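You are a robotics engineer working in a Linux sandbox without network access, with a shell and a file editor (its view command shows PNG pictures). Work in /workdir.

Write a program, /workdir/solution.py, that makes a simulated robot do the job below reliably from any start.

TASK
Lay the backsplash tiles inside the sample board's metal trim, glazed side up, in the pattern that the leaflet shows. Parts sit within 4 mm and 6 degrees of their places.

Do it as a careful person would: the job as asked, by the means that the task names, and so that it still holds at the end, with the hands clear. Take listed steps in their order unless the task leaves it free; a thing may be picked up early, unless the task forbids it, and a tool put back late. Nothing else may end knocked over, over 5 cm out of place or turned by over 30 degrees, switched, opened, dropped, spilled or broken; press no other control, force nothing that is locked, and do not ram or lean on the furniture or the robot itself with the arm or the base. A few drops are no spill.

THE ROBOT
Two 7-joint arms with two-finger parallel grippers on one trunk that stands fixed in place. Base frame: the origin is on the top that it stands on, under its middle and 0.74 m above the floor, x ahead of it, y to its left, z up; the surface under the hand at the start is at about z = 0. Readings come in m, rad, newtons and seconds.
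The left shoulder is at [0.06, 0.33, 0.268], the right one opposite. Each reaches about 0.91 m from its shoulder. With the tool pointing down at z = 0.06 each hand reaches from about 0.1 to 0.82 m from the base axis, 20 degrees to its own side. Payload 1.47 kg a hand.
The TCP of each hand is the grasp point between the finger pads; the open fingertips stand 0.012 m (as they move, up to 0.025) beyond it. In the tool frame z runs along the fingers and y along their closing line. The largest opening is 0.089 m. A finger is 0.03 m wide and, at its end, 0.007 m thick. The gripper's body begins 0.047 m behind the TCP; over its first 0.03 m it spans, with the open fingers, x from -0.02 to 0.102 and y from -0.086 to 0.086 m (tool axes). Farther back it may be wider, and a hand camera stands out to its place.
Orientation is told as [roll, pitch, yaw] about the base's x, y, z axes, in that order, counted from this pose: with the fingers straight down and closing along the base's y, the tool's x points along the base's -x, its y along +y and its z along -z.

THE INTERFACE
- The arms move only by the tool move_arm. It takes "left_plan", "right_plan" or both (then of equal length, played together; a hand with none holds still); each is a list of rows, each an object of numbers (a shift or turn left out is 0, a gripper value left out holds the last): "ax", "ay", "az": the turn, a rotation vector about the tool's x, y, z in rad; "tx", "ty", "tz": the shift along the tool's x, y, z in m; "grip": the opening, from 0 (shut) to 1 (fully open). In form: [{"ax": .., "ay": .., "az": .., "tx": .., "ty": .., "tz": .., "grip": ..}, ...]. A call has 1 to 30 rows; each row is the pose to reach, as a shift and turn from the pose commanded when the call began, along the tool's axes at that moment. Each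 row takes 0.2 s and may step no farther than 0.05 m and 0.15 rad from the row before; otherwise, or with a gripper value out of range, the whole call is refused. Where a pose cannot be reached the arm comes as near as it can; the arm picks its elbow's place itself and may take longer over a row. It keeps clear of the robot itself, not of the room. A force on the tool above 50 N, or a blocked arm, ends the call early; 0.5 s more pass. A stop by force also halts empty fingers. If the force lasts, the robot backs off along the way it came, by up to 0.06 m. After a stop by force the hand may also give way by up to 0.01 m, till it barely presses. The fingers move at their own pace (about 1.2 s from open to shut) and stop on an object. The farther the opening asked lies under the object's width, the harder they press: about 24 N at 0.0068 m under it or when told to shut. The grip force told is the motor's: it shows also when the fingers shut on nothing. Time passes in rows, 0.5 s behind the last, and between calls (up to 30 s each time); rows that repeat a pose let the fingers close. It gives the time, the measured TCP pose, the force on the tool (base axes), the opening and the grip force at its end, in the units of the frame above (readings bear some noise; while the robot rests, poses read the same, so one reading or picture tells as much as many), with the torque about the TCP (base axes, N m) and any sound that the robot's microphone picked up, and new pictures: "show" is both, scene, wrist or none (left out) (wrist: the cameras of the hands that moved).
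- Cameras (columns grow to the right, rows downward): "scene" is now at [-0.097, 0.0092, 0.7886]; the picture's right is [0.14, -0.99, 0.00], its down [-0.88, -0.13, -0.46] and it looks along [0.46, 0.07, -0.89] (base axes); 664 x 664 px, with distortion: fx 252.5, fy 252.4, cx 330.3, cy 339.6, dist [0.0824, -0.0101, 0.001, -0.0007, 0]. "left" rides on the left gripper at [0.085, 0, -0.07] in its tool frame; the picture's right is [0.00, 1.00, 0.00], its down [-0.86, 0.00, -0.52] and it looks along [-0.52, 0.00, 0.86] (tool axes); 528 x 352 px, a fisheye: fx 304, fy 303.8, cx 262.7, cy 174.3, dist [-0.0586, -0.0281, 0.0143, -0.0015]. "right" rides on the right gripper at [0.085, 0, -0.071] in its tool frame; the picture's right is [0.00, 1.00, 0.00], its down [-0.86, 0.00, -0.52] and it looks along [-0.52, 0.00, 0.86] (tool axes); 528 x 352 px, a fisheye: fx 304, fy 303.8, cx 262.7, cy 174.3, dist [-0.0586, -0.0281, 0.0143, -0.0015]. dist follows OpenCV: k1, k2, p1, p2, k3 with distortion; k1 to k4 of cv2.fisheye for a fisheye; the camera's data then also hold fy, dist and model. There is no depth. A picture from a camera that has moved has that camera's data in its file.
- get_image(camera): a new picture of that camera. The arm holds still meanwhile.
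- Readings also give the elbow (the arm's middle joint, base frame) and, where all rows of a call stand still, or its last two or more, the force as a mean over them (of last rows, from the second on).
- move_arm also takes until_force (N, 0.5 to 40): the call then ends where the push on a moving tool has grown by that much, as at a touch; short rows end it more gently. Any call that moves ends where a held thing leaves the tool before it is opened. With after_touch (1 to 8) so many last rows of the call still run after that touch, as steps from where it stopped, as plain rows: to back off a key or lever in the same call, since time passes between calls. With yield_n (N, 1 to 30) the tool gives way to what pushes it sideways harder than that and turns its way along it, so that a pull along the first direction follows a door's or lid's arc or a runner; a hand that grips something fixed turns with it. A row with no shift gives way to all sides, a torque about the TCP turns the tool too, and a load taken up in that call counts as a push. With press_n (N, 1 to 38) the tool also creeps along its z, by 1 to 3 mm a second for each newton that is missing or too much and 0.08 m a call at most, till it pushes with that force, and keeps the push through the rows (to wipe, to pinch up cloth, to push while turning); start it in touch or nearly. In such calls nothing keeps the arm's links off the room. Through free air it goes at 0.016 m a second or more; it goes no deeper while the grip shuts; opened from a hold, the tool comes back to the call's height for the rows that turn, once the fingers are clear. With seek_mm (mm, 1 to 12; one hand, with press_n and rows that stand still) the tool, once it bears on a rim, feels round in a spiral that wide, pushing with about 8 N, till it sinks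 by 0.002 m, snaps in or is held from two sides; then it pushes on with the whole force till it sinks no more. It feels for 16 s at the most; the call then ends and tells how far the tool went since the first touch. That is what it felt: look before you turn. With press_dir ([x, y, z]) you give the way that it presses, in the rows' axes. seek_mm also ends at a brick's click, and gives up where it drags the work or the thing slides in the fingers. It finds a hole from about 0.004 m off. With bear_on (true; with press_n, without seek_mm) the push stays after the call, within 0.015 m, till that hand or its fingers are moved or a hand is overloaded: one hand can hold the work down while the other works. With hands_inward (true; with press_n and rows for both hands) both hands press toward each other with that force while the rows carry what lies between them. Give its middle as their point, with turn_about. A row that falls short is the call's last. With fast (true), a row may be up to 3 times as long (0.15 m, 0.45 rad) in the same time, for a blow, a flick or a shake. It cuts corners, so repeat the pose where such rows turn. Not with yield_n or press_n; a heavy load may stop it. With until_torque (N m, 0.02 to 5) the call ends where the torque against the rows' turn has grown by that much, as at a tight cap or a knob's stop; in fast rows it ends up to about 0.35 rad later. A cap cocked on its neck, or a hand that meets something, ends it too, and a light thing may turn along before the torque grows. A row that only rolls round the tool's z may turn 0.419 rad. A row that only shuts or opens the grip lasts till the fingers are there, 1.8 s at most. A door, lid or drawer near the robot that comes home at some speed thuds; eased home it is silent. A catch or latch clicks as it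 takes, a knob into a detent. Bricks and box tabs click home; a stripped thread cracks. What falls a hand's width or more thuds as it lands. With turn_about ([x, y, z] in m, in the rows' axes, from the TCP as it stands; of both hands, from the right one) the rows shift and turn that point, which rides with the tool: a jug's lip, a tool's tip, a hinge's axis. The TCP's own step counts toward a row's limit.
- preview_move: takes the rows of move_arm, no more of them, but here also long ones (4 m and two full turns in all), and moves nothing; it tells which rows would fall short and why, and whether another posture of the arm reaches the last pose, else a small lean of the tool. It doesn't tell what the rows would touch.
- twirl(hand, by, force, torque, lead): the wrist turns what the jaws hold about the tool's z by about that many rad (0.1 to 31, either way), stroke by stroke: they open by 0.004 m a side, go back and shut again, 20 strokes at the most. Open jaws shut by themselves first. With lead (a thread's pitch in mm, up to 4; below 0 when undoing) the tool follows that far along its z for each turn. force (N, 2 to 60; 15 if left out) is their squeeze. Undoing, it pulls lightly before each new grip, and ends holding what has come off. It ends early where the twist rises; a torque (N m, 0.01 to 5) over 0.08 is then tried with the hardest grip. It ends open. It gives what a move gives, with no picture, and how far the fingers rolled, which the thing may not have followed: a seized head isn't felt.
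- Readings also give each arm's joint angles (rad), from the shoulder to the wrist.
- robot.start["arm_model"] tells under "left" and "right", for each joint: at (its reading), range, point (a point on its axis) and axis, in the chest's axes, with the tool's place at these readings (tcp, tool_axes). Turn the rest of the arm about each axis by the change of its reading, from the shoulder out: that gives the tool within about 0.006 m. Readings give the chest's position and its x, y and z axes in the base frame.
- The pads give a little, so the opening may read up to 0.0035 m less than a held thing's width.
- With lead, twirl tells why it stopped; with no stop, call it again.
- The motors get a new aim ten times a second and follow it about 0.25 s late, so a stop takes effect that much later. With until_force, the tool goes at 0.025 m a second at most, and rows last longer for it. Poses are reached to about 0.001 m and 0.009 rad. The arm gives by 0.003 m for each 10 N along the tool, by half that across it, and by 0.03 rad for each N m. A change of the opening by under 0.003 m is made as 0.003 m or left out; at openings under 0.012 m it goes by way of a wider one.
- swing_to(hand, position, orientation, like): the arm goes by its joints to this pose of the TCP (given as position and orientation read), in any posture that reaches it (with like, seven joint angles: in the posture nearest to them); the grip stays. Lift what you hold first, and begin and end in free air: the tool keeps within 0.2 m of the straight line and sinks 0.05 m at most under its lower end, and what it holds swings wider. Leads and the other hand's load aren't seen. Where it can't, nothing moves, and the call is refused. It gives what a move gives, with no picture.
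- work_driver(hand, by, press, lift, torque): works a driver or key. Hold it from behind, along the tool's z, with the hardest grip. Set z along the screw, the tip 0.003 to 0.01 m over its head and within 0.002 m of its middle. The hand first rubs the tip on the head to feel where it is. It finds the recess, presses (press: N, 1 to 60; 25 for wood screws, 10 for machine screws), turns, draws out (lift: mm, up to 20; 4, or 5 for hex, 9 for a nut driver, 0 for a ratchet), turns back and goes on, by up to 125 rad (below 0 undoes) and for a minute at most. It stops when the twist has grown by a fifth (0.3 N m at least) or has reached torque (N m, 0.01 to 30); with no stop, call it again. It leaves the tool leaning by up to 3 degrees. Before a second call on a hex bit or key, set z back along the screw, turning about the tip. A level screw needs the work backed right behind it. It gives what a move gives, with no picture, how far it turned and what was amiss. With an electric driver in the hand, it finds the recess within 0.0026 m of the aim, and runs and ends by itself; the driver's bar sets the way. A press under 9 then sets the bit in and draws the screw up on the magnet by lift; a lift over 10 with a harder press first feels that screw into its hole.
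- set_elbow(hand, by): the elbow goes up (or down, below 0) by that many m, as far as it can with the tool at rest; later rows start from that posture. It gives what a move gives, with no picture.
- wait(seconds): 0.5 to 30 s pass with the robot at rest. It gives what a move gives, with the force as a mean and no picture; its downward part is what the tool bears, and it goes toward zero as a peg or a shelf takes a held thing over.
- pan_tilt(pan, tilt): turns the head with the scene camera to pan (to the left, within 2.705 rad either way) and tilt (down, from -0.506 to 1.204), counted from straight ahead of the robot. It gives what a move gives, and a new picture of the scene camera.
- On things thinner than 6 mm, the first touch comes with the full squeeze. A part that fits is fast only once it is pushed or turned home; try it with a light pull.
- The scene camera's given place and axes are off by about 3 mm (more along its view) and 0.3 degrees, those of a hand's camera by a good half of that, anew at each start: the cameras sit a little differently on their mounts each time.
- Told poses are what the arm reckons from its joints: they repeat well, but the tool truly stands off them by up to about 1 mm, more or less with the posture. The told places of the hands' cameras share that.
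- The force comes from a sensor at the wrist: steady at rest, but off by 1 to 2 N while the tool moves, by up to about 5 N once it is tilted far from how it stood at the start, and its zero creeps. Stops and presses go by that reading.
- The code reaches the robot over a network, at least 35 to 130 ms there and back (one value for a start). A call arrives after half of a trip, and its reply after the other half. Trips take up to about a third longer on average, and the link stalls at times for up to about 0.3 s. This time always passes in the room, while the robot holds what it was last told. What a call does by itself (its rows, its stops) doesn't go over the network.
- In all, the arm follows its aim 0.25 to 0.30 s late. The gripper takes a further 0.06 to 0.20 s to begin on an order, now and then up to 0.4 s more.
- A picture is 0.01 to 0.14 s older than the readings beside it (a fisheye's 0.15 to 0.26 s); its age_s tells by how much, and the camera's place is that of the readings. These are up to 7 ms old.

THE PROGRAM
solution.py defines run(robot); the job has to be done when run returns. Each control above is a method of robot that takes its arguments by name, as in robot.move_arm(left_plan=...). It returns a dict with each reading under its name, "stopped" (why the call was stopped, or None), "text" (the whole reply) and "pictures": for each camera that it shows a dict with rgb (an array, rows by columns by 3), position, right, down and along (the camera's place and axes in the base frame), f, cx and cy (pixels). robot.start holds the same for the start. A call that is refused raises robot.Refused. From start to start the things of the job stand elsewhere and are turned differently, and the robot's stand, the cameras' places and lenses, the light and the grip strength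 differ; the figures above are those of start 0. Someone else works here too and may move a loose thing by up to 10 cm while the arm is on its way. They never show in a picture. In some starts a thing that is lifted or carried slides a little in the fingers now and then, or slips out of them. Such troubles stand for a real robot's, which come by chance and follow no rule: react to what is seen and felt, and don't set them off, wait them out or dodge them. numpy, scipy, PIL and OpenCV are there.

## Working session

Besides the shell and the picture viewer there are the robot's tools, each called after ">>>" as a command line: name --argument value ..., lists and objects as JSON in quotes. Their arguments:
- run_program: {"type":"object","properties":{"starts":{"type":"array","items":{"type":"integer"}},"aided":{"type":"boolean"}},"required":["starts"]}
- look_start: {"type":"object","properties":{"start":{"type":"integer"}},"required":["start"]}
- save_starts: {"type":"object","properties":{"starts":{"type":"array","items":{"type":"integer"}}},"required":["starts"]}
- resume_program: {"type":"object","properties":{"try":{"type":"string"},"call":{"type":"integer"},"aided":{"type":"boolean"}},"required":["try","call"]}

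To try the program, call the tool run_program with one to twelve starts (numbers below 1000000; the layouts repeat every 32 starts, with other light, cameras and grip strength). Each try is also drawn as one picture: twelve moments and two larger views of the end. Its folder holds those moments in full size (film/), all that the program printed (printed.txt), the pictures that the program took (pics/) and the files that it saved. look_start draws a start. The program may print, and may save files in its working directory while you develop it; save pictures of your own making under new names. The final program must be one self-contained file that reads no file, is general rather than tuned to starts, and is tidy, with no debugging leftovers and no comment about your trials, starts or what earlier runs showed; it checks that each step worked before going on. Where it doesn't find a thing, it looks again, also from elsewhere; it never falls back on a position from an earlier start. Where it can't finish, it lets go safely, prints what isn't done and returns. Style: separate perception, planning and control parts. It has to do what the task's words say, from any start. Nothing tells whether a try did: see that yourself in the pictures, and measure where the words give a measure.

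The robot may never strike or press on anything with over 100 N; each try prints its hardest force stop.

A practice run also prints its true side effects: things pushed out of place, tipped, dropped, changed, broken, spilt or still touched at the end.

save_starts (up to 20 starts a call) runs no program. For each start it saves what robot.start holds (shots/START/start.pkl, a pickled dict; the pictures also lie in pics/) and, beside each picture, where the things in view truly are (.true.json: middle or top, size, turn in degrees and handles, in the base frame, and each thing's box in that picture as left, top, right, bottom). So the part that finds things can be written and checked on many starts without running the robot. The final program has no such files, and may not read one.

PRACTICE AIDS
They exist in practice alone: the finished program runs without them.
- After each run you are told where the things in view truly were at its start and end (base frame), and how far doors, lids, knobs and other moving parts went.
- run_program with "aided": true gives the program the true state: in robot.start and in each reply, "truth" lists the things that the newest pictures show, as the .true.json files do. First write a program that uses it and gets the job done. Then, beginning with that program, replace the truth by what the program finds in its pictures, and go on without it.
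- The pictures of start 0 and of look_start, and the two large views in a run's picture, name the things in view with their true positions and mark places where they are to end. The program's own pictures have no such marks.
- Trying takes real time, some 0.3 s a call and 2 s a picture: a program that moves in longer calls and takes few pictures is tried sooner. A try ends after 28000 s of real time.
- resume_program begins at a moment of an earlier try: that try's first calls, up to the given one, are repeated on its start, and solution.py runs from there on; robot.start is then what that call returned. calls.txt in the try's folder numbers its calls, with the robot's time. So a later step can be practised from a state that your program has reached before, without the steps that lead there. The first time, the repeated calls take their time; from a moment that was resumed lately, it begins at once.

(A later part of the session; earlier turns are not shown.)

>>> run_program --starts '[155,114,107,117,126,111,97,102,108,110,116,119]'

```text
start 155: the program ran to its end; ended at 620 s after 412 calls; force stops 0; side effects: none; picture: runs/024_start155/film.png
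truly, at the start (base frame, m): tile sample board middle [0.288, -0.201, 0.015], turned -97.0 degrees; angled tile middle [0.383, -0.446, 0.006], turned -89.0 degrees; angled tile middle [0.564, 0.213, 0.006], turned -118.0 degrees; liner tile middle [0.486, -0.246, 0.006], turned -3.0 degrees; mini subway tile middle [0.36, 0.084, 0.006], turned -76.0 degrees; mini subway tile middle [0.492, -0.668, 0.006], turned -5.0 degrees; flower tile middle [0.503, 0.111, 0.006], turned -57.0 degrees; mini subway tile middle [0.481, -0.08, 0.006], turned -180.0 degrees; mini subway tile middle [0.165, -0.588, 0.006], turned -95.0 degrees; liner tile middle [0.263, 0.281, 0.006], turned 149.0 degrees; angled tile middle [0.532, -0.519, 0.006], turned 124.0 degrees; angled tile middle [0.189, 0.079, 0.006], turned 49.0 degrees; leaflet middle [0.671, -0.219, 0.133], turned -88.0 degrees
truly, at the end (base frame, m): tile sample board middle [0.288, -0.201, 0.015], turned -97.0 degrees; angled tile middle [0.301, -0.329, 0.026], turned 83.0 degrees; angled tile middle [0.335, -0.08, 0.026], turned 83.0 degrees; liner tile middle [0.306, -0.114, 0.026], turned 83.0 degrees; mini subway tile middle [0.326, -0.154, 0.026], turned -97.0 degrees; mini subway tile middle [0.262, -0.247, 0.026], turned 83.0 degrees; flower tile middle [0.294, -0.201, 0.026], turned -97.0 degrees; mini subway tile middle [0.248, -0.169, 0.026], turned 173.0 degrees; mini subway tile middle [0.341, -0.232, 0.026], turned -7.0 degrees; liner tile middle [0.284, -0.286, 0.026], turned 83.0 degrees; angled tile middle [0.252, -0.323, 0.026], turned -97.0 degrees; angled tile middle [0.284, -0.074, 0.026], turned -97.0 degrees
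All tiles are laid.
{'carry': 16, 'drag': 1, 'turn_over': 0, 'topple': 0, 'set_down': 1, 'lose': 5, 'review': 0, 'check_board': 1, 'feels_laid': 0} blocked 0 stops 20

start 114: the program ran to its end; ended at 512 s after 344 calls; force stops 0; side effects: none; picture: runs/024_start114/film.png
truly, at the start (base frame, m): tile sample board middle [0.219, -0.043, 0.015], turned -97.0 degrees; angled tile middle [0.188, -0.334, 0.006], turned -152.0 degrees; angled tile middle [0.506, 0.41, 0.006], turned 74.0 degrees; liner tile middle [0.39, -0.319, 0.006], turned -168.0 degrees; mini subway tile middle [0.292, 0.216, 0.006], turned -82.0 degrees; mini subway tile middle [0.29, -0.578, 0.006], turned 93.0 degrees; flower tile middle [0.408, -0.071, 0.006], turned 12.0 degrees; mini subway tile middle [0.498, 0.103, 0.006], turned -141.0 degrees; mini subway tile middle [0.512, -0.208, 0.006], turned 30.0 degrees; liner tile middle [0.311, 0.39, 0.006], turned -171.0 degrees; angled tile middle [0.488, -0.429, 0.006], turned -43.0 degrees; angled tile middle [0.223, 0.336, 0.006], turned -15.0 degrees; leaflet middle [0.679, -0.035, 0.133], turned -90.0 degrees
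truly, at the end (base frame, m): tile sample board middle [0.219, -0.043, 0.015], turned -97.0 degrees; angled tile middle [0.236, -0.171, 0.026], turned 84.0 degrees; angled tile middle [0.184, -0.165, 0.026], turned -97.0 degrees; liner tile middle [0.235, 0.045, 0.026], turned -97.0 degrees; mini subway tile middle [0.257, 0.006, 0.026], turned -97.0 degrees; mini subway tile middle [0.195, -0.089, 0.026], turned -96.0 degrees; flower tile middle [0.225, -0.042, 0.026], turned -7.0 degrees; mini subway tile middle [0.177, -0.011, 0.026], turned 173.0 degrees; mini subway tile middle [0.272, -0.073, 0.026], turned -7.0 degrees; liner tile middle [0.216, -0.129, 0.026], turned 83.0 degrees; angled tile middle [0.264, 0.079, 0.026], turned 84.0 degrees; angled tile middle [0.214, 0.085, 0.026], turned -97.0 degrees
All tiles are laid.
{'carry': 12, 'drag': 2, 'turn_over': 0, 'topple': 0, 'set_down': 0, 'lose': 1, 'review': 0, 'check_board': 1, 'feels_laid': 0} blocked 0 stops 22

start 107: the program ran to its end; ended at 541 s after 398 calls; force stops 0; side effects: none; picture: runs/024_start107/film.png
truly, at the start (base frame, m): tile sample board middle [0.249, -0.05, 0.015], turned -90.0 degrees; angled tile middle [0.245, -0.303, 0.006], turned -66.0 degrees; angled tile middle [0.411, 0.382, 0.006], turned 122.0 degrees; liner tile middle [0.205, -0.483, 0.006], turned -179.0 degrees; mini subway tile middle [0.07, 0.165, 0.006], turned -9.0 degrees; mini subway tile middle [0.045, -0.215, 0.006], turned -170.0 degrees; flower tile middle [0.424, -0.07, 0.006], turned 69.0 degrees; mini subway tile middle [0.49, 0.203, 0.006], turned 102.0 degrees; mini subway tile middle [0.404, -0.307, 0.006], turned 94.0 degrees; liner tile middle [0.178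, 0.365, 0.006], turned -6.0 degrees; angled tile middle [0.336, -0.422, 0.006], turned 76.0 degrees; angled tile middle [0.252, 0.267, 0.006], turned 5.0 degrees; leaflet middle [0.579, -0.07, 0.133], turned -90.0 degrees
truly, at the end (base frame, m): tile sample board middle [0.249, -0.05, 0.015], turned -90.0 degrees; angled tile middle [0.281, -0.175, 0.026], turned 89.0 degrees; angled tile middle [0.281, 0.076, 0.026], turned 90.0 degrees; liner tile middle [0.255, 0.039, 0.026], turned -90.0 degrees; mini subway tile middle [0.306, -0.074, 0.026], turned 0.0 degrees; mini subway tile middle [0.23, -0.098, 0.026], turned -90.0 degrees; flower tile middle [0.254, -0.048, 0.026], turned 90.0 degrees; mini subway tile middle [0.204, -0.023, 0.026], turned 0.0 degrees; mini subway tile middle [0.281, 0.002, 0.026], turned 89.0 degrees; liner tile middle [0.255, -0.136, 0.026], turned -90.0 degrees; angled tile middle [0.229, -0.176, 0.026], turned -90.0 degrees; angled tile middle [0.229, 0.076, 0.026], turned -90.0 degrees
All tiles are laid.
{'carry': 12, 'drag': 2, 'turn_over': 0, 'topple': 0, 'set_down': 0, 'lose': 2, 'review': 0, 'check_board': 1, 'feels_laid': 0} blocked 1 stops 28

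start 117: the program ran to its end; ended at 476 s after 335 calls; force stops 0; side effects: none; picture: runs/024_start117/film.png
truly, at the start (base frame, m): tile sample board middle [0.303, -0.118, 0.015], turned -105.0 degrees; angled tile middle [0.209, -0.403, 0.006], turned -128.0 degrees; angled tile middle [0.453, 0.156, 0.006], turned -21.0 degrees; liner tile middle [0.456, -0.519, 0.006], turned -85.0 degrees; mini subway tile middle [0.266, 0.139, 0.006], turned 110.0 degrees; mini subway tile middle [0.418, -0.637, 0.006], turned 142.0 degrees; flower tile middle [0.497, -0.017, 0.006], turned 17.0 degrees; mini subway tile middle [0.306, 0.397, 0.006], turned 29.0 degrees; mini subway tile middle [0.336, -0.437, 0.006], turned 177.0 degrees; liner tile middle [0.573, 0.319, 0.006], turned -24.0 degrees; angled tile middle [0.554, -0.427, 0.006], turned -92.0 degrees; angled tile middle [0.297, 0.241, 0.006], turned -89.0 degrees; leaflet middle [0.649, -0.104, 0.133], turned -88.0 degrees
truly, at the end (base frame, m): tile sample board middle [0.303, -0.118, 0.015], turned -105.0 degrees; angled tile middle [0.302, -0.247, 0.026], turned 74.0 degrees; angled tile middle [0.367, -0.004, 0.026], turned 75.0 degrees; liner tile middle [0.286, -0.202, 0.026], turned -105.0 degrees; mini subway tile middle [0.348, -0.076, 0.026], turned 75.0 degrees; mini subway tile middle [0.273, -0.16, 0.026], turned -105.0 degrees; flower tile middle [0.309, -0.118, 0.026], turned -16.0 degrees; mini subway tile middle [0.267, -0.081, 0.026], turned -15.0 degrees; mini subway tile middle [0.352, -0.156, 0.026], turned 165.0 degrees; liner tile middle [0.331, -0.033, 0.026], turned -105.0 degrees; angled tile middle [0.252, -0.233, 0.026], turned -105.0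 degrees; angled tile middle [0.317, 0.009, 0.026], turned -105.0 degrees
All tiles are laid.
{'carry': 14, 'drag': 1, 'turn_over': 0, 'topple': 0, 'set_down': 0, 'lose': 4, 'review': 0, 'check_board': 1, 'feels_laid': 0} blocked 0 stops 14

start 126: the program ran to its end; ended at 510 s after 354 calls; force stops 0; side effects: none; picture: runs/024_start126/film.png
truly, at the start (base frame, m): tile sample board middle [0.316, -0.091, 0.015], turned -90.0 degrees; angled tile middle [0.282, -0.34, 0.006], turned -80.0 degrees; angled tile middle [0.423, 0.215, 0.006], turned -103.0 degrees; liner tile middle [0.413, -0.552, 0.006], turned -58.0 degrees; mini subway tile middle [0.127, 0.002, 0.006], turned 113.0 degrees; mini subway tile middle [0.297, -0.487, 0.006], turned 180.0 degrees; flower tile middle [0.506, -0.169, 0.006], turned 179.0 degrees; mini subway tile middle [0.512, 0.128, 0.006], turned -104.0 degrees; mini subway tile middle [0.443, -0.375, 0.006], turned -119.0 degrees; liner tile middle [0.507, 0.334, 0.006], turned 107.0 degrees; angled tile middle [0.565, -0.481, 0.006], turned -179.0 degrees; angled tile middle [0.158, 0.212, 0.006], turned 118.0 degrees; leaflet middle [0.679, -0.12, 0.133], turned -90.0 degrees
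truly, at the end (base frame, m): tile sample board middle [0.316, -0.091, 0.015], turned -90.0 degrees; angled tile middle [0.295, 0.034, 0.026], turned -90.0 degrees; angled tile middle [0.346, 0.034, 0.026], turned 90.0 degrees; liner tile middle [0.322, -0.177, 0.026], turned 90.0 degrees; mini subway tile middle [0.347, -0.039, 0.026], turned 90.0 degrees; mini subway tile middle [0.296, -0.14, 0.026], turned -90.0 degrees; flower tile middle [0.322, -0.089, 0.026], turned -180.0 degrees; mini subway tile middle [0.271, -0.066, 0.026], turned -180.0 degrees; mini subway tile middle [0.373, -0.115, 0.026], turned 0.0 degrees; liner tile middle [0.322, -0.003, 0.026], turned 90.0 degrees; angled tile middle [0.296, -0.217, 0.026], turned -90.0 degrees; angled tile middle [0.347, -0.217, 0.026], turned 90.0 degrees
All tiles are laid.
{'carry': 13, 'drag': 1, 'turn_over': 0, 'topple': 0, 'set_down': 1, 'lose': 2, 'review': 0, 'check_board': 2, 'feels_laid': 0} blocked 0 stops 18

start 111: the program ran to its end; ended at 501 s after 354 calls; force stops 0; side effects: none; picture: runs/024_start111/film.png
truly, at the start (base frame, m): tile sample board middle [0.349, -0.1, 0.015], turned -90.0 degrees; angled tile middle [0.362, -0.41, 0.006], turned 19.0 degrees; angled tile middle [0.463, 0.148, 0.006], turned -27.0 degrees; liner tile middle [0.18, -0.245, 0.006], turned 2.0 degrees; mini subway tile middle [0.214, 0.181, 0.006], turned -48.0 degrees; mini subway tile middle [0.315, -0.537, 0.006], turned -47.0 degrees; flower tile middle [0.507, -0.052, 0.006], turned -126.0 degrees; mini subway tile middle [0.66, 0.217, 0.006], turned -54.0 degrees; mini subway tile middle [0.578, -0.454, 0.006], turned 54.0 degrees; liner tile middle [0.209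, 0.313, 0.006], turned 107.0 degrees; angled tile middle [0.47, -0.35, 0.006], turned -102.0 degrees; angled tile middle [0.437, 0.356, 0.006], turned 115.0 degrees; leaflet middle [0.663, -0.113, 0.133], turned -88.0 degrees
truly, at the end (base frame, m): tile sample board middle [0.349, -0.1, 0.015], turned -90.0 degrees; angled tile middle [0.329, 0.026, 0.026], turned -90.0 degrees; angled tile middle [0.381, 0.026, 0.026], turned 90.0 degrees; liner tile middle [0.356, -0.011, 0.026], turned -90.0 degrees; mini subway tile middle [0.406, -0.123, 0.026], turned 0.0 degrees; mini subway tile middle [0.304, -0.074, 0.026], turned 0.0 degrees; flower tile middle [0.355, -0.098, 0.026], turned -90.0 degrees; mini subway tile middle [0.329, -0.148, 0.026], turned -90.0 degrees; mini subway tile middle [0.381, -0.048, 0.026], turned 90.0 degrees; liner tile middle [0.354, -0.185, 0.026], turned 90.0 degrees; angled tile middle [0.33, -0.225, 0.026], turned -90.0 degrees; angled tile middle [0.381, -0.225, 0.026], turned 90.0 degrees
All tiles are laid.
{'carry': 12, 'drag': 2, 'turn_over': 0, 'topple': 0, 'set_down': 0, 'lose': 1, 'review': 0, 'check_board': 1, 'feels_laid': 0} blocked 1 stops 23

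start 97: the program ran to its end; ended at 464 s after 328 calls; force stops 0; side effects: none; picture: runs/024_start97/film.png
truly, at the start (base frame, m): tile sample board middle [0.311, -0.072, 0.015], turned -88.0 degrees; angled tile middle [0.304, -0.368, 0.006], turned 89.0 degrees; angled tile middle [0.448, 0.241, 0.006], turned 170.0 degrees; liner tile middle [0.416, -0.476, 0.006], turned 95.0 degrees; mini subway tile middle [0.262, 0.205, 0.006], turned -14.0 degrees; mini subway tile middle [0.168, -0.323, 0.006], turned 176.0 degrees; flower tile middle [0.609, 0.251, 0.006], turned 173.0 degrees; mini subway tile middle [0.585, 0.168, 0.006], turned 77.0 degrees; mini subway tile middle [0.435, -0.293, 0.006], turned -89.0 degrees; liner tile middle [0.424, 0.392, 0.006], turned -109.0 degrees; angled tile middle [0.457, -0.404, 0.006], turned -81.0 degrees; angled tile middle [0.581, 0.388, 0.006], turned -3.0 degrees; leaflet middle [0.669, -0.146, 0.133], turned -89.0 degrees
truly, at the end (base frame, m): tile sample board middle [0.311, -0.072, 0.015], turned -88.0 degrees; angled tile middle [0.287, 0.053, 0.026], turned -88.0 degrees; angled tile middle [0.339, 0.055, 0.026], turned 92.0 degrees; liner tile middle [0.32, -0.158, 0.026], turned 92.0 degrees; mini subway tile middle [0.341, -0.018, 0.026], turned -88.0 degrees; mini subway tile middle [0.294, -0.121, 0.026], turned -88.0 degrees; flower tile middle [0.317, -0.069, 0.026], turned 93.0 degrees; mini subway tile middle [0.266, -0.047, 0.026], turned 2.0 degrees; mini subway tile middle [0.369, -0.094, 0.026], turned 2.0 degrees; liner tile middle [0.314, 0.018, 0.026], turned -88.0 degrees; angled tile middle [0.296, -0.199, 0.026], turned -88.0 degrees; angled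 tile middle [0.348, -0.197, 0.026], turned 92.0 degrees
All tiles are laid.
{'carry': 11, 'drag': 1, 'turn_over': 0, 'topple': 0, 'set_down': 0, 'lose': 0, 'review': 0, 'check_board': 1, 'feels_laid': 0} blocked 0 stops 18

start 102: the program ran to its end; ended at 1100 s after 678 calls; force stops 0; side effects: none; picture: runs/024_start102/film.png
truly, at the start (base frame, m): tile sample board middle [0.279, 0.124, 0.015], turned 91.0 degrees; angled tile middle [0.275, -0.155, 0.006], turned 154.0 degrees; angled tile middle [0.601, 0.38, 0.006], turned -67.0 degrees; liner tile middle [0.419, -0.385, 0.006], turned 114.0 degrees; mini subway tile middle [0.22, 0.345, 0.006], turned -91.0 degrees; mini subway tile middle [0.326, -0.27, 0.006], turned 73.0 degrees; flower tile middle [0.494, 0.136, 0.006], turned -100.0 degrees; mini subway tile middle [0.477, 0.245, 0.006], turned -81.0 degrees; mini subway tile middle [0.492, -0.112, 0.006], turned -86.0 degrees; liner tile middle [0.408, 0.569, 0.006], turned 149.0 degrees; angled tile middle [0.627, -0.241, 0.006], turned -76.0 degrees; angled tile middle [0.146, 0.48, 0.006], turned -130.0 degrees; leaflet middle [0.675, 0.031, 0.133], turned -91.0 degrees
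truly, at the end (base frame, m): tile sample board middle [0.279, 0.124, 0.015], turned 91.0 degrees; angled tile middle [0.301, -0.002, 0.026], turned 91.0 degrees; angled tile middle [0.249, -0.002, 0.026], turned -89.0 degrees; liner tile middle [0.272, 0.209, 0.026], turned -89.0 degrees; mini subway tile middle [0.296, 0.172, 0.026], turned -89.0 degrees; mini subway tile middle [0.222, 0.146, 0.026], turned -179.0 degrees; flower tile middle [0.275, 0.122, 0.026], turned -89.0 degrees; mini subway tile middle [0.248, 0.072, 0.026], turned -89.0 degrees; mini subway tile middle [0.324, 0.098, 0.026], turned 1.0 degrees; liner tile middle [0.275, 0.035, 0.026], turned 91.0 degrees; angled tile middle [0.298, 0.249, 0.026], turned 91.0 degrees; angled tile middle [0.163, 0.208, 0.024], turned -49.0 degrees
Not done: the green tile of step 11 couldn't be laid. Tiles not laid: 11 (green).
{'carry': 17, 'drag': 14, 'turn_over': 0, 'topple': 0, 'set_down': 1, 'lose': 17, 'review': 0, 'check_board': 0, 'feels_laid': 0} blocked 0 stops 24

start 108: the program ran to its end; ended at 469 s after 331 calls; force stops 0; side effects: none; picture: runs/024_start108/film.png
truly, at the start (base frame, m): tile sample board middle [0.213, 0.013, 0.015], turned -95.0 degrees; angled tile middle [0.216, -0.233, 0.006], turned -67.0 degrees; angled tile middle [0.51, 0.294, 0.006], turned -88.0 degrees; liner tile middle [0.341, -0.458, 0.006], turned -96.0 degrees; mini subway tile middle [0.353, 0.263, 0.006], turned -84.0 degrees; mini subway tile middle [0.37, -0.332, 0.006], turned -100.0 degrees; flower tile middle [0.419, -0.036, 0.006], turned -164.0 degrees; mini subway tile middle [0.439, 0.097, 0.006], turned 157.0 degrees; mini subway tile middle [0.401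, -0.152, 0.006], turned -17.0 degrees; liner tile middle [0.348, 0.363, 0.006], turned 75.0 degrees; angled tile middle [0.604, -0.357, 0.006], turned 50.0 degrees; angled tile middle [0.202, 0.311, 0.006], turned -114.0 degrees; leaflet middle [0.66, -0.024, 0.133], turned -90.0 degrees
truly, at the end (base frame, m): tile sample board middle [0.213, 0.013, 0.015], turned -95.0 degrees; angled tile middle [0.204, 0.14, 0.026], turned -95.0 degrees; angled tile middle [0.183, -0.111, 0.026], turned -95.0 degrees; liner tile middle [0.212, -0.073, 0.026], turned -95.0 degrees; mini subway tile middle [0.172, 0.042, 0.026], turned 175.0 degrees; mini subway tile middle [0.19, -0.034, 0.026], turned -95.0 degrees; flower tile middle [0.219, 0.014, 0.026], turned 174.0 degrees; mini subway tile middle [0.249, 0.063, 0.026], turned 85.0 degrees; mini subway tile middle [0.268, -0.016, 0.026], turned -5.0 degrees; liner tile middle [0.227, 0.101, 0.026], turned 85.0 degrees; angled tile middle [0.256, 0.136, 0.026], turned 85.0 degrees; angled tile middle [0.234, -0.115, 0.026], turned 85.0 degrees
All tiles are laid.
{'carry': 12, 'drag': 2, 'turn_over': 0, 'topple': 0, 'set_down': 0, 'lose': 1, 'review': 0, 'check_board': 1, 'feels_laid': 0} blocked 1 stops 23

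start 110: the program ran to its end; ended at 465 s after 324 calls; force stops 0; side effects: none; picture: runs/024_start110/film.png
truly, at the start (base frame, m): tile sample board middle [0.205, 0.019, 0.015], turned -87.0 degrees; angled tile middle [0.178, -0.265, 0.006], turned -95.0 degrees; angled tile middle [0.496, 0.334, 0.006], turned -122.0 degrees; liner tile middle [0.286, -0.415, 0.006], turned -179.0 degrees; mini subway tile middle [0.447, 0.204, 0.006], turned -112.0 degrees; mini subway tile middle [0.416, -0.157, 0.006], turned 82.0 degrees; flower tile middle [0.409, 0.028, 0.006], turned -128.0 degrees; mini subway tile middle [0.272, 0.523, 0.006], turned -112.0 degrees; mini subway tile middle [0.396, -0.247, 0.006], turned 110.0 degrees; liner tile middle [0.334, 0.428, 0.006], turned -106.0 degrees; angled tile middle [0.386, -0.392, 0.006], turned 52.0 degrees; angled tile middle [0.182, 0.378, 0.006], turned 132.0 degrees; leaflet middle [0.629, -0.02, 0.133], turned -90.0 degrees
truly, at the end (base frame, m): tile sample board middle [0.205, 0.019, 0.015], turned -87.0 degrees; angled tile middle [0.18, 0.143, 0.026], turned -87.0 degrees; angled tile middle [0.191, -0.107, 0.026], turned -87.0 degrees; liner tile middle [0.207, 0.108, 0.026], turned -87.0 degrees; mini subway tile middle [0.263, -0.002, 0.026], turned -177.0 degrees; mini subway tile middle [0.235, 0.072, 0.026], turned 93.0 degrees; flower tile middle [0.21, 0.02, 0.026], turned -88.0 degrees; mini subway tile middle [0.188, -0.031, 0.026], turned 93.0 degrees; mini subway tile middle [0.159, 0.044, 0.026], turned -177.0 degrees; liner tile middle [0.216, -0.068, 0.026], turned 93.0 degrees; angled tile middle [0.232, 0.146, 0.026], turned 93.0 degrees;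 angled tile middle [0.243, -0.104, 0.026], turned 92.0 degrees
All tiles are laid.
{'carry': 11, 'drag': 2, 'turn_over': 0, 'topple': 0, 'set_down': 0, 'lose': 1, 'review': 0, 'check_board': 1, 'feels_laid': 1} blocked 0 stops 18

start 116: the program ran to its end; ended at 497 s after 365 calls; force stops 0; side effects: none; picture: runs/024_start116/film.png
truly, at the start (base frame, m): tile sample board middle [0.351, 0.205, 0.015], turned -87.0 degrees; angled tile middle [0.117, 0.037, 0.006], turned 132.0 degrees; angled tile middle [0.429, 0.562, 0.006], turned -50.0 degrees; liner tile middle [0.453, -0.32, 0.006], turned 46.0 degrees; mini subway tile middle [0.179, 0.379, 0.006], turned -153.0 degrees; mini subway tile middle [0.411, -0.062, 0.006], turned 9.0 degrees; flower tile middle [0.52, 0.16, 0.006], turned -47.0 degrees; mini subway tile middle [0.565, 0.432, 0.006], turned 60.0 degrees; mini subway tile middle [0.588, -0.211, 0.006], turned 50.0 degrees; liner tile middle [0.201, 0.509, 0.006], turned 60.0 degrees; angled tile middle [0.125, -0.165, 0.006], turned 53.0 degrees; angled tile middle [0.446, 0.732, 0.006], turned -100.0 degrees; leaflet middle [0.676, 0.14, 0.133], turned -88.0 degrees
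truly, at the end (base frame, m): tile sample board middle [0.351, 0.205, 0.015], turned -87.0 degrees; angled tile middle [0.388, 0.082, 0.026], turned 92.0 degrees; angled tile middle [0.376, 0.332, 0.026], turned 93.0 degrees; liner tile middle [0.36, 0.12, 0.026], turned 92.0 degrees; mini subway tile middle [0.333, 0.156, 0.026], turned 92.0 degrees; mini subway tile middle [0.38, 0.259, 0.026], turned 93.0 degrees; flower tile middle [0.358, 0.206, 0.026], turned 2.0 degrees; mini subway tile middle [0.304, 0.23, 0.026], turned 2.0 degrees; mini subway tile middle [0.408, 0.184, 0.026], turned -177.0 degrees; liner tile middle [0.352, 0.294, 0.026], turned -87.0 degrees; angled tile middle [0.336, 0.078, 0.026], turned -87.0 degrees; angled tile middle [0.325, 0.33, 0.026], turned -87.0 degrees
All tiles are laid.
{'carry': 12, 'drag': 3, 'turn_over': 0, 'topple': 0, 'set_down': 1, 'lose': 0, 'review': 0, 'check_board': 1, 'feels_laid': 0} blocked 0 stops 24

start 119: the program ran to its end; ended at 848 s after 554 calls; force stops 0; side effects: none; picture: runs/024_start119/film.png
truly, at the start (base frame, m): tile sample board middle [0.349, -0.1, 0.015], turned -90.0 degrees; angled tile middle [0.077, -0.13, 0.006], turned -25.0 degrees; angled tile middle [0.514, 0.279, 0.006], turned 20.0 degrees; liner tile middle [0.16, -0.49, 0.006], turned 5.0 degrees; mini subway tile middle [0.395, 0.132, 0.006], turned -103.0 degrees; mini subway tile middle [0.431, -0.562, 0.006], turned -46.0 degrees; flower tile middle [0.507, -0.037, 0.006], turned 78.0 degrees; mini subway tile middle [0.517, 0.125, 0.006], turned 168.0 degrees; mini subway tile middle [0.298, -0.351, 0.006], turned -44.0 degrees; liner tile middle [0.38, 0.29, 0.006], turned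 80.0 degrees; angled tile middle [0.501, -0.363, 0.006], turned -35.0 degrees; angled tile middle [0.228, 0.268, 0.006], turned 90.0 degrees; leaflet middle [0.677, -0.1, 0.133], turned -90.0 degrees
truly, at the end (base frame, m): tile sample board middle [0.349, -0.1, 0.015], turned -90.0 degrees; angled tile middle [0.33, 0.026, 0.026], turned -90.0 degrees; angled tile middle [0.381, 0.026, 0.026], turned 90.0 degrees; liner tile middle [0.16, -0.49, 0.006], turned 5.0 degrees; mini subway tile middle [0.381, -0.047, 0.026], turned -90.0 degrees; mini subway tile middle [0.513, -0.123, 0.006], turned 0.0 degrees; flower tile middle [0.353, -0.1, 0.026], turned 90.0 degrees; mini subway tile middle [0.304, -0.075, 0.026], turned -180.0 degrees; mini subway tile middle [0.402, -0.128, 0.026], turned 0.0 degrees; liner tile middle [0.356, -0.01, 0.026], turned 90.0 degrees; angled tile middle [0.501, -0.363, 0.006], turned -35.0 degrees; angled tile middle [0.228, 0.268, 0.006], turned 90.0 degrees
Not done: the white tile of step 7 couldn't be laid. Tiles not laid: 7 (white), 8 (white), 9 (liner), 10 (yellow), 11 (green).
{'carry': 17, 'drag': 5, 'turn_over': 0, 'topple': 0, 'set_down': 1, 'lose': 8, 'review': 0, 'check_board': 2, 'feels_laid': 0} blocked 10 stops 39
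```

```bash
cd /workdir; mkdir -p keep/r24 keep/dev_r24; cp dev/p[0-9]*.py keep/dev_r24/; for d in runs/024_start*; do cp -r $d keep/r24/${d##*start}; done; awk '/^fill 10/,0' keep/r24/102/trace.txt | grep -v -E 'set_elbow|swing_to|REFUSED|-> \.$|settle|refit_board' | cut -c1-210 | head -120
```

```text
fill 10
 drag left Drag left green(145.8 480.3 12.0 | -129.90 t0.0)q0.86 touch(136.7 487.8 37.4 | 154.03 t15.9) by [0.0191 0.0462]
  peek [0.1458 0.4803 0.012 ] 0.14 left
   #323 picture left t 472.3
  update green (145.8 480.3 12.0 | -129.90 t0.0) -> green(145.8 479.7 12.0 | -129.89 t0.0)q0.81 on board 
  #325 stop: stopped in row 11 (left hand): the force on the tool changed by as much as was asked; the commanded pose now lies on the row's line, as far along as the tool got [0.1367, 0.4869, 0.0366] F [-0.1, -
  #326 stop: None [0.1427, 0.5019, 0.0366] F [-0.5, 0.9, 3.7] T [-0.07, -0.01, 0.0] w 0.0 []
  #327 stop: None [0.1478, 0.5149, 0.0366] F [0.9, -1.1, 4.6] T [-0.02, 0.07, 0.01] w 0.0 []
  #328 stop: None [0.1545, 0.5306, 0.0365] F [0.9, 0.4, 2.8] T [-0.01, -0.09, 0.0] w 0.0 []
  peek [0.1655 0.5271 0.012 ] 0.14 left
   #332 picture left t 489.3
  update green (165.5 527.1 12.0 | -129.89 t0.0) -> green(165.8 525.6 12.0 | -130.26 t0.0)q0.86 on board 
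 carry left Carry left green(165.8 525.6 12.0 | -130.26 t0.0)q0.86 hold(0.0 -16.0 18.6 | -90.00 t0.0) o0.063 c0.00 to(90.0 107.5 12.0 | 49.74 t0.0) slot None
  pick left green(165.8 525.6 12.0 | -130.26 t0.0)q0.86 [(0.0 -16.0 18.6 | -90.00 t0.0), 0.063, 0.0]
   #335 picture left t 507.8
   update green (165.8 525.6 12.0 | -130.26 t0.0) -> green(166.3 526.0 12.0 | -130.44 t0.0)q0.74 on board 
  -> (-16.3 0.0 19.3 | -90.00 t0.0)
  put_away left green(166.3 526.0 12.0 | -130.44 t0.0)q0.86 (-16.3 0.0 19.3 | -90.00 t0.0) [(90.0 107.5 12.0 | 49.74 t0.0)]
   set_down left green(166.3 526.0 12.0 | -130.44 t0.0)q0.86 (-16.3 0.0 19.3 | -90.00 t0.0) (90.0 107.5 12.0 | 49.74 t0.0)
    #343 picture left t 525.2
    update green (90.7 107.8 12.0 | 49.52 t0.0) -> green(91.8 106.4 12.0 | 49.16 t0.0)q0.83 on board 
 carry right Carry right green(91.8 106.4 12.0 | 49.16 t0.0)q0.86 hold(0.0 -7.0 18.6 | 90.00 t0.0) o0.063 c0.14 to(246.6 247.8 32.0 | -89.42 t0.0) slot 10
  pick right green(91.8 106.4 12.0 | 49.16 t0.0)q0.86 [(0.0 -7.0 18.6 | 90.00 t0.0), 0.063, 0.135]
   #349 picture right t 537.4
   update green (91.8 106.4 12.0 | 49.16 t0.0) -> green(93.1 107.4 12.0 | 49.31 t0.0)q0.83 on board 
  -> (6.8 -0.0 19.1 | 90.00 t0.0)
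  #353 stop: stopped in row 17 (right hand): the held thing left the tool; the commanded pose is now the measured one [0.2052, 0.2132, 0.078] F [0.0, -0.1, -0.7] T [0.01, 0.02, -0.01] w 0.0191 []
  put_away right green(93.1 107.4 12.0 | 49.31 t0.0)q0.86 (6.8 -0.0 19.1 | 90.00 t0.0) [(93.1 107.4 12.0 | 49.31 t0.0)]
   lose green(93.1 107.4 12.0 | 49.31 t0.0)q0.86 [0.2109 0.217  0.0589]
    search green [0.2109 0.217  0.0589]
     peek [0.2109 0.217  0.0589] 0.2
      #361 picture left t 559.6
     choose_tiles  -> [green(160.7 207.2 29.9 | -49.03 t21.5)q0.73]
    -> True
 drag left Drag left green(160.7 207.2 29.9 | -49.03 t21.5)q0.73 touch(155.4 195.9 52.9 | 35.45 t19.1) by [-0.0611 -0.0915]
  peek [0.1607 0.2072 0.0299] 0.14 left
   #366 picture left t 566.2
  update green (160.7 207.2 29.9 | -49.03 t21.5) -> green(163.6 201.6 31.8 | -49.34 t20.1)q0.44 on board 
  refute green(160.7 207.2 29.9 | -49.03 t21.5)q0.73
   lose green(160.7 207.2 29.9 | -49.03 t21.5)q0.73 [0.1607 0.2072 0.0299]
    search green [0.1607 0.2072 0.0299]
     peek [0.1607 0.2072 0.0299] 0.2
      #369 picture left t 567.8
     choose_tiles  -> [green(159.7 206.9 29.9 | -48.59 t21.5)q0.45]
    -> True
 drag left Drag left green(159.7 206.9 29.9 | -48.59 t21.5)q0.45 touch(154.6 195.7 52.1 | 35.18 t19.2) by [-0.0611 -0.0915]
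  peek [0.1597 0.2069 0.0299] 0.14 left
   #373 picture left t 573.0
  update green (159.7 206.9 29.9 | -48.59 t21.5) -> green(162.9 202.2 31.1 | -49.70 t20.7)q0.40 on board 
  refute green(159.7 206.9 29.9 | -48.59 t21.5)q0.45
   lose green(159.7 206.9 29.9 | -48.59 t21.5)q0.45 [0.1597 0.2069 0.0299]
    search green [0.1597 0.2069 0.0299]
     peek [0.1597 0.2069 0.0299] 0.2
      #376 picture left t 574.5
     choose_tiles  -> []
     #379 picture scene t 580.8
     #380 picture left t 580.8
     #381 picture right t 580.8
     choose_tiles  -> [green(307.9 -26.0 45.2 | 101.05 t26.3)q0.50]
    -> True
 carry right Carry right green(307.9 -26.0 45.2 | 101.05 t26.3)q0.50 hold(0.0 -1.0 18.6 | -90.00 t0.0) o0.063 c0.22 to(246.6 247.8 32.0 | -89.42 t0.0) slot 10
  pick right green(307.9 -26.0 45.2 | 101.05 t26.3)q0.50 [(0.0 -1.0 18.6 | -90.00 t0.0), 0.063, 0.22499999999999998]
   #384 picture right t 592.0
   update green (307.9 -26.0 45.2 | 101.05 t26.3) -> green(307.4 -27.9 44.0 | 93.61 t0.0)q0.22 on board 
   refute green(307.9 -26.0 45.2 | 101.05 t26.3)q0.50
    lose green(307.9 -26.0 45.2 | 101.05 t26.3)q0.50 [ 0.3079 -0.026   0.0452]
     search green [ 0.3079 -0.026   0.0452]
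      peek [ 0.3079 -0.026   0.0452] 0.2
       #387 picture right t 595.0
      choose_tiles  -> [green(156.8 213.7 23.6 | -43.21 t18.1)q0.61]
     -> True
 drag left Drag left green(156.8 213.7 23.6 | -43.21 t18.1)q0.61 touch(152.7 201.2 47.3 | 35.77 t20.8) by [-0.099 -0.099]
  peek [0.1568 0.2137 0.0236] 0.14 left
   #392 picture left t 605.9
  update green (156.8 213.7 23.6 | -43.21 t18.1) -> green(156.4 208.4 28.9 | -50.25 t20.4)q0.30 on board 
  refute green(156.8 213.7 23.6 | -43.21 t18.1)q0.61
   lose green(156.8 213.7 23.6 | -43.21 t18.1)q0.61 [0.1568 0.2137 0.0236]
    search green [0.1568 0.2137 0.0236]
     peek [0.1568 0.2137 0.0236] 0.2
      #395 picture left t 607.5
     choose_tiles  -> []
     #397 picture scene t 612.8
     #398 picture left t 612.8
     #399 picture right t 612.8
     choose_tiles  -> []
     peek [0.3 0. ] 0.22
      #402 picture left t 624.4
     choose_tiles  -> []
     peek [0.2 0.2] 0.22
      #405 picture left t 629.2
     choose_tiles  -> []
     peek [ 0.2 -0.2] 0.22
      #409 picture right t 637.5
     choose_tiles  -> []
     peek [0.45 0.35] 0.22
      #413 picture left t 644.8
     choose_tiles  -> [green(170.0 221.1 28.9 | -46.47 t19.9)q0.45]
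    -> True
 drag left Drag left green(170.0 221.1 28.9 | -46.47 t19.9)q0.45 touch(165.4 209.8 50.2 | 41.26 t20.5) by [-0.099 -0.099]
  peek [0.17   0.2211 0.0289] 0.14 left
   #417 picture left t 651.4
  update green (170.0 221.1 28.9 | -46.47 t19.9) -> green(172.7 221.1 32.8 | -48.39 t21.0)q0.23 on board 
  refute green(170.0 221.1 28.9 | -46.47 t19.9)q0.45
   lose green(170.0 221.1 28.9 | -46.47 t19.9)q0.45 [0.17   0.2211 0.0289]
    search green [0.17   0.2211 0.0289]
     peek [0.17   0.2211 0.0289] 0.2
      #420 picture left t 652.8
     choose_tiles  -> []
     #423 picture scene t 658.6
     #424 picture left t 658.6
     #425 picture right t 658.6
     choose_tiles  -> [green(183.3 229.0 44.0 | -54.52 t0.0)q0.48]
    -> True
 drag left Drag left green(183.3 229.0 44.0 | -54.52 t0.0)q0.48 touch(176.8 218.6 69.3 | 46.38 t20.0) by [ 0.046 -0.046]
  peek [0.1833 0.229  0.044 ] 0.14 left
   #430 picture left t 670.6
  update green (183.3 229.0 44.0 | -54.52 t0.0) -> green(178.6 224.0 37.7 | -52.08 t23.3)q0.20 on board 
  refute green(183.3 229.0 44.0 | -54.52 t0.0)q0.48
   lose green(183.3 229.0 44.0 | -54.52 t0.0)q0.48 [0.1833 0.229  0.044 ]
    search green [0.1833 0.229  0.044 ]
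```

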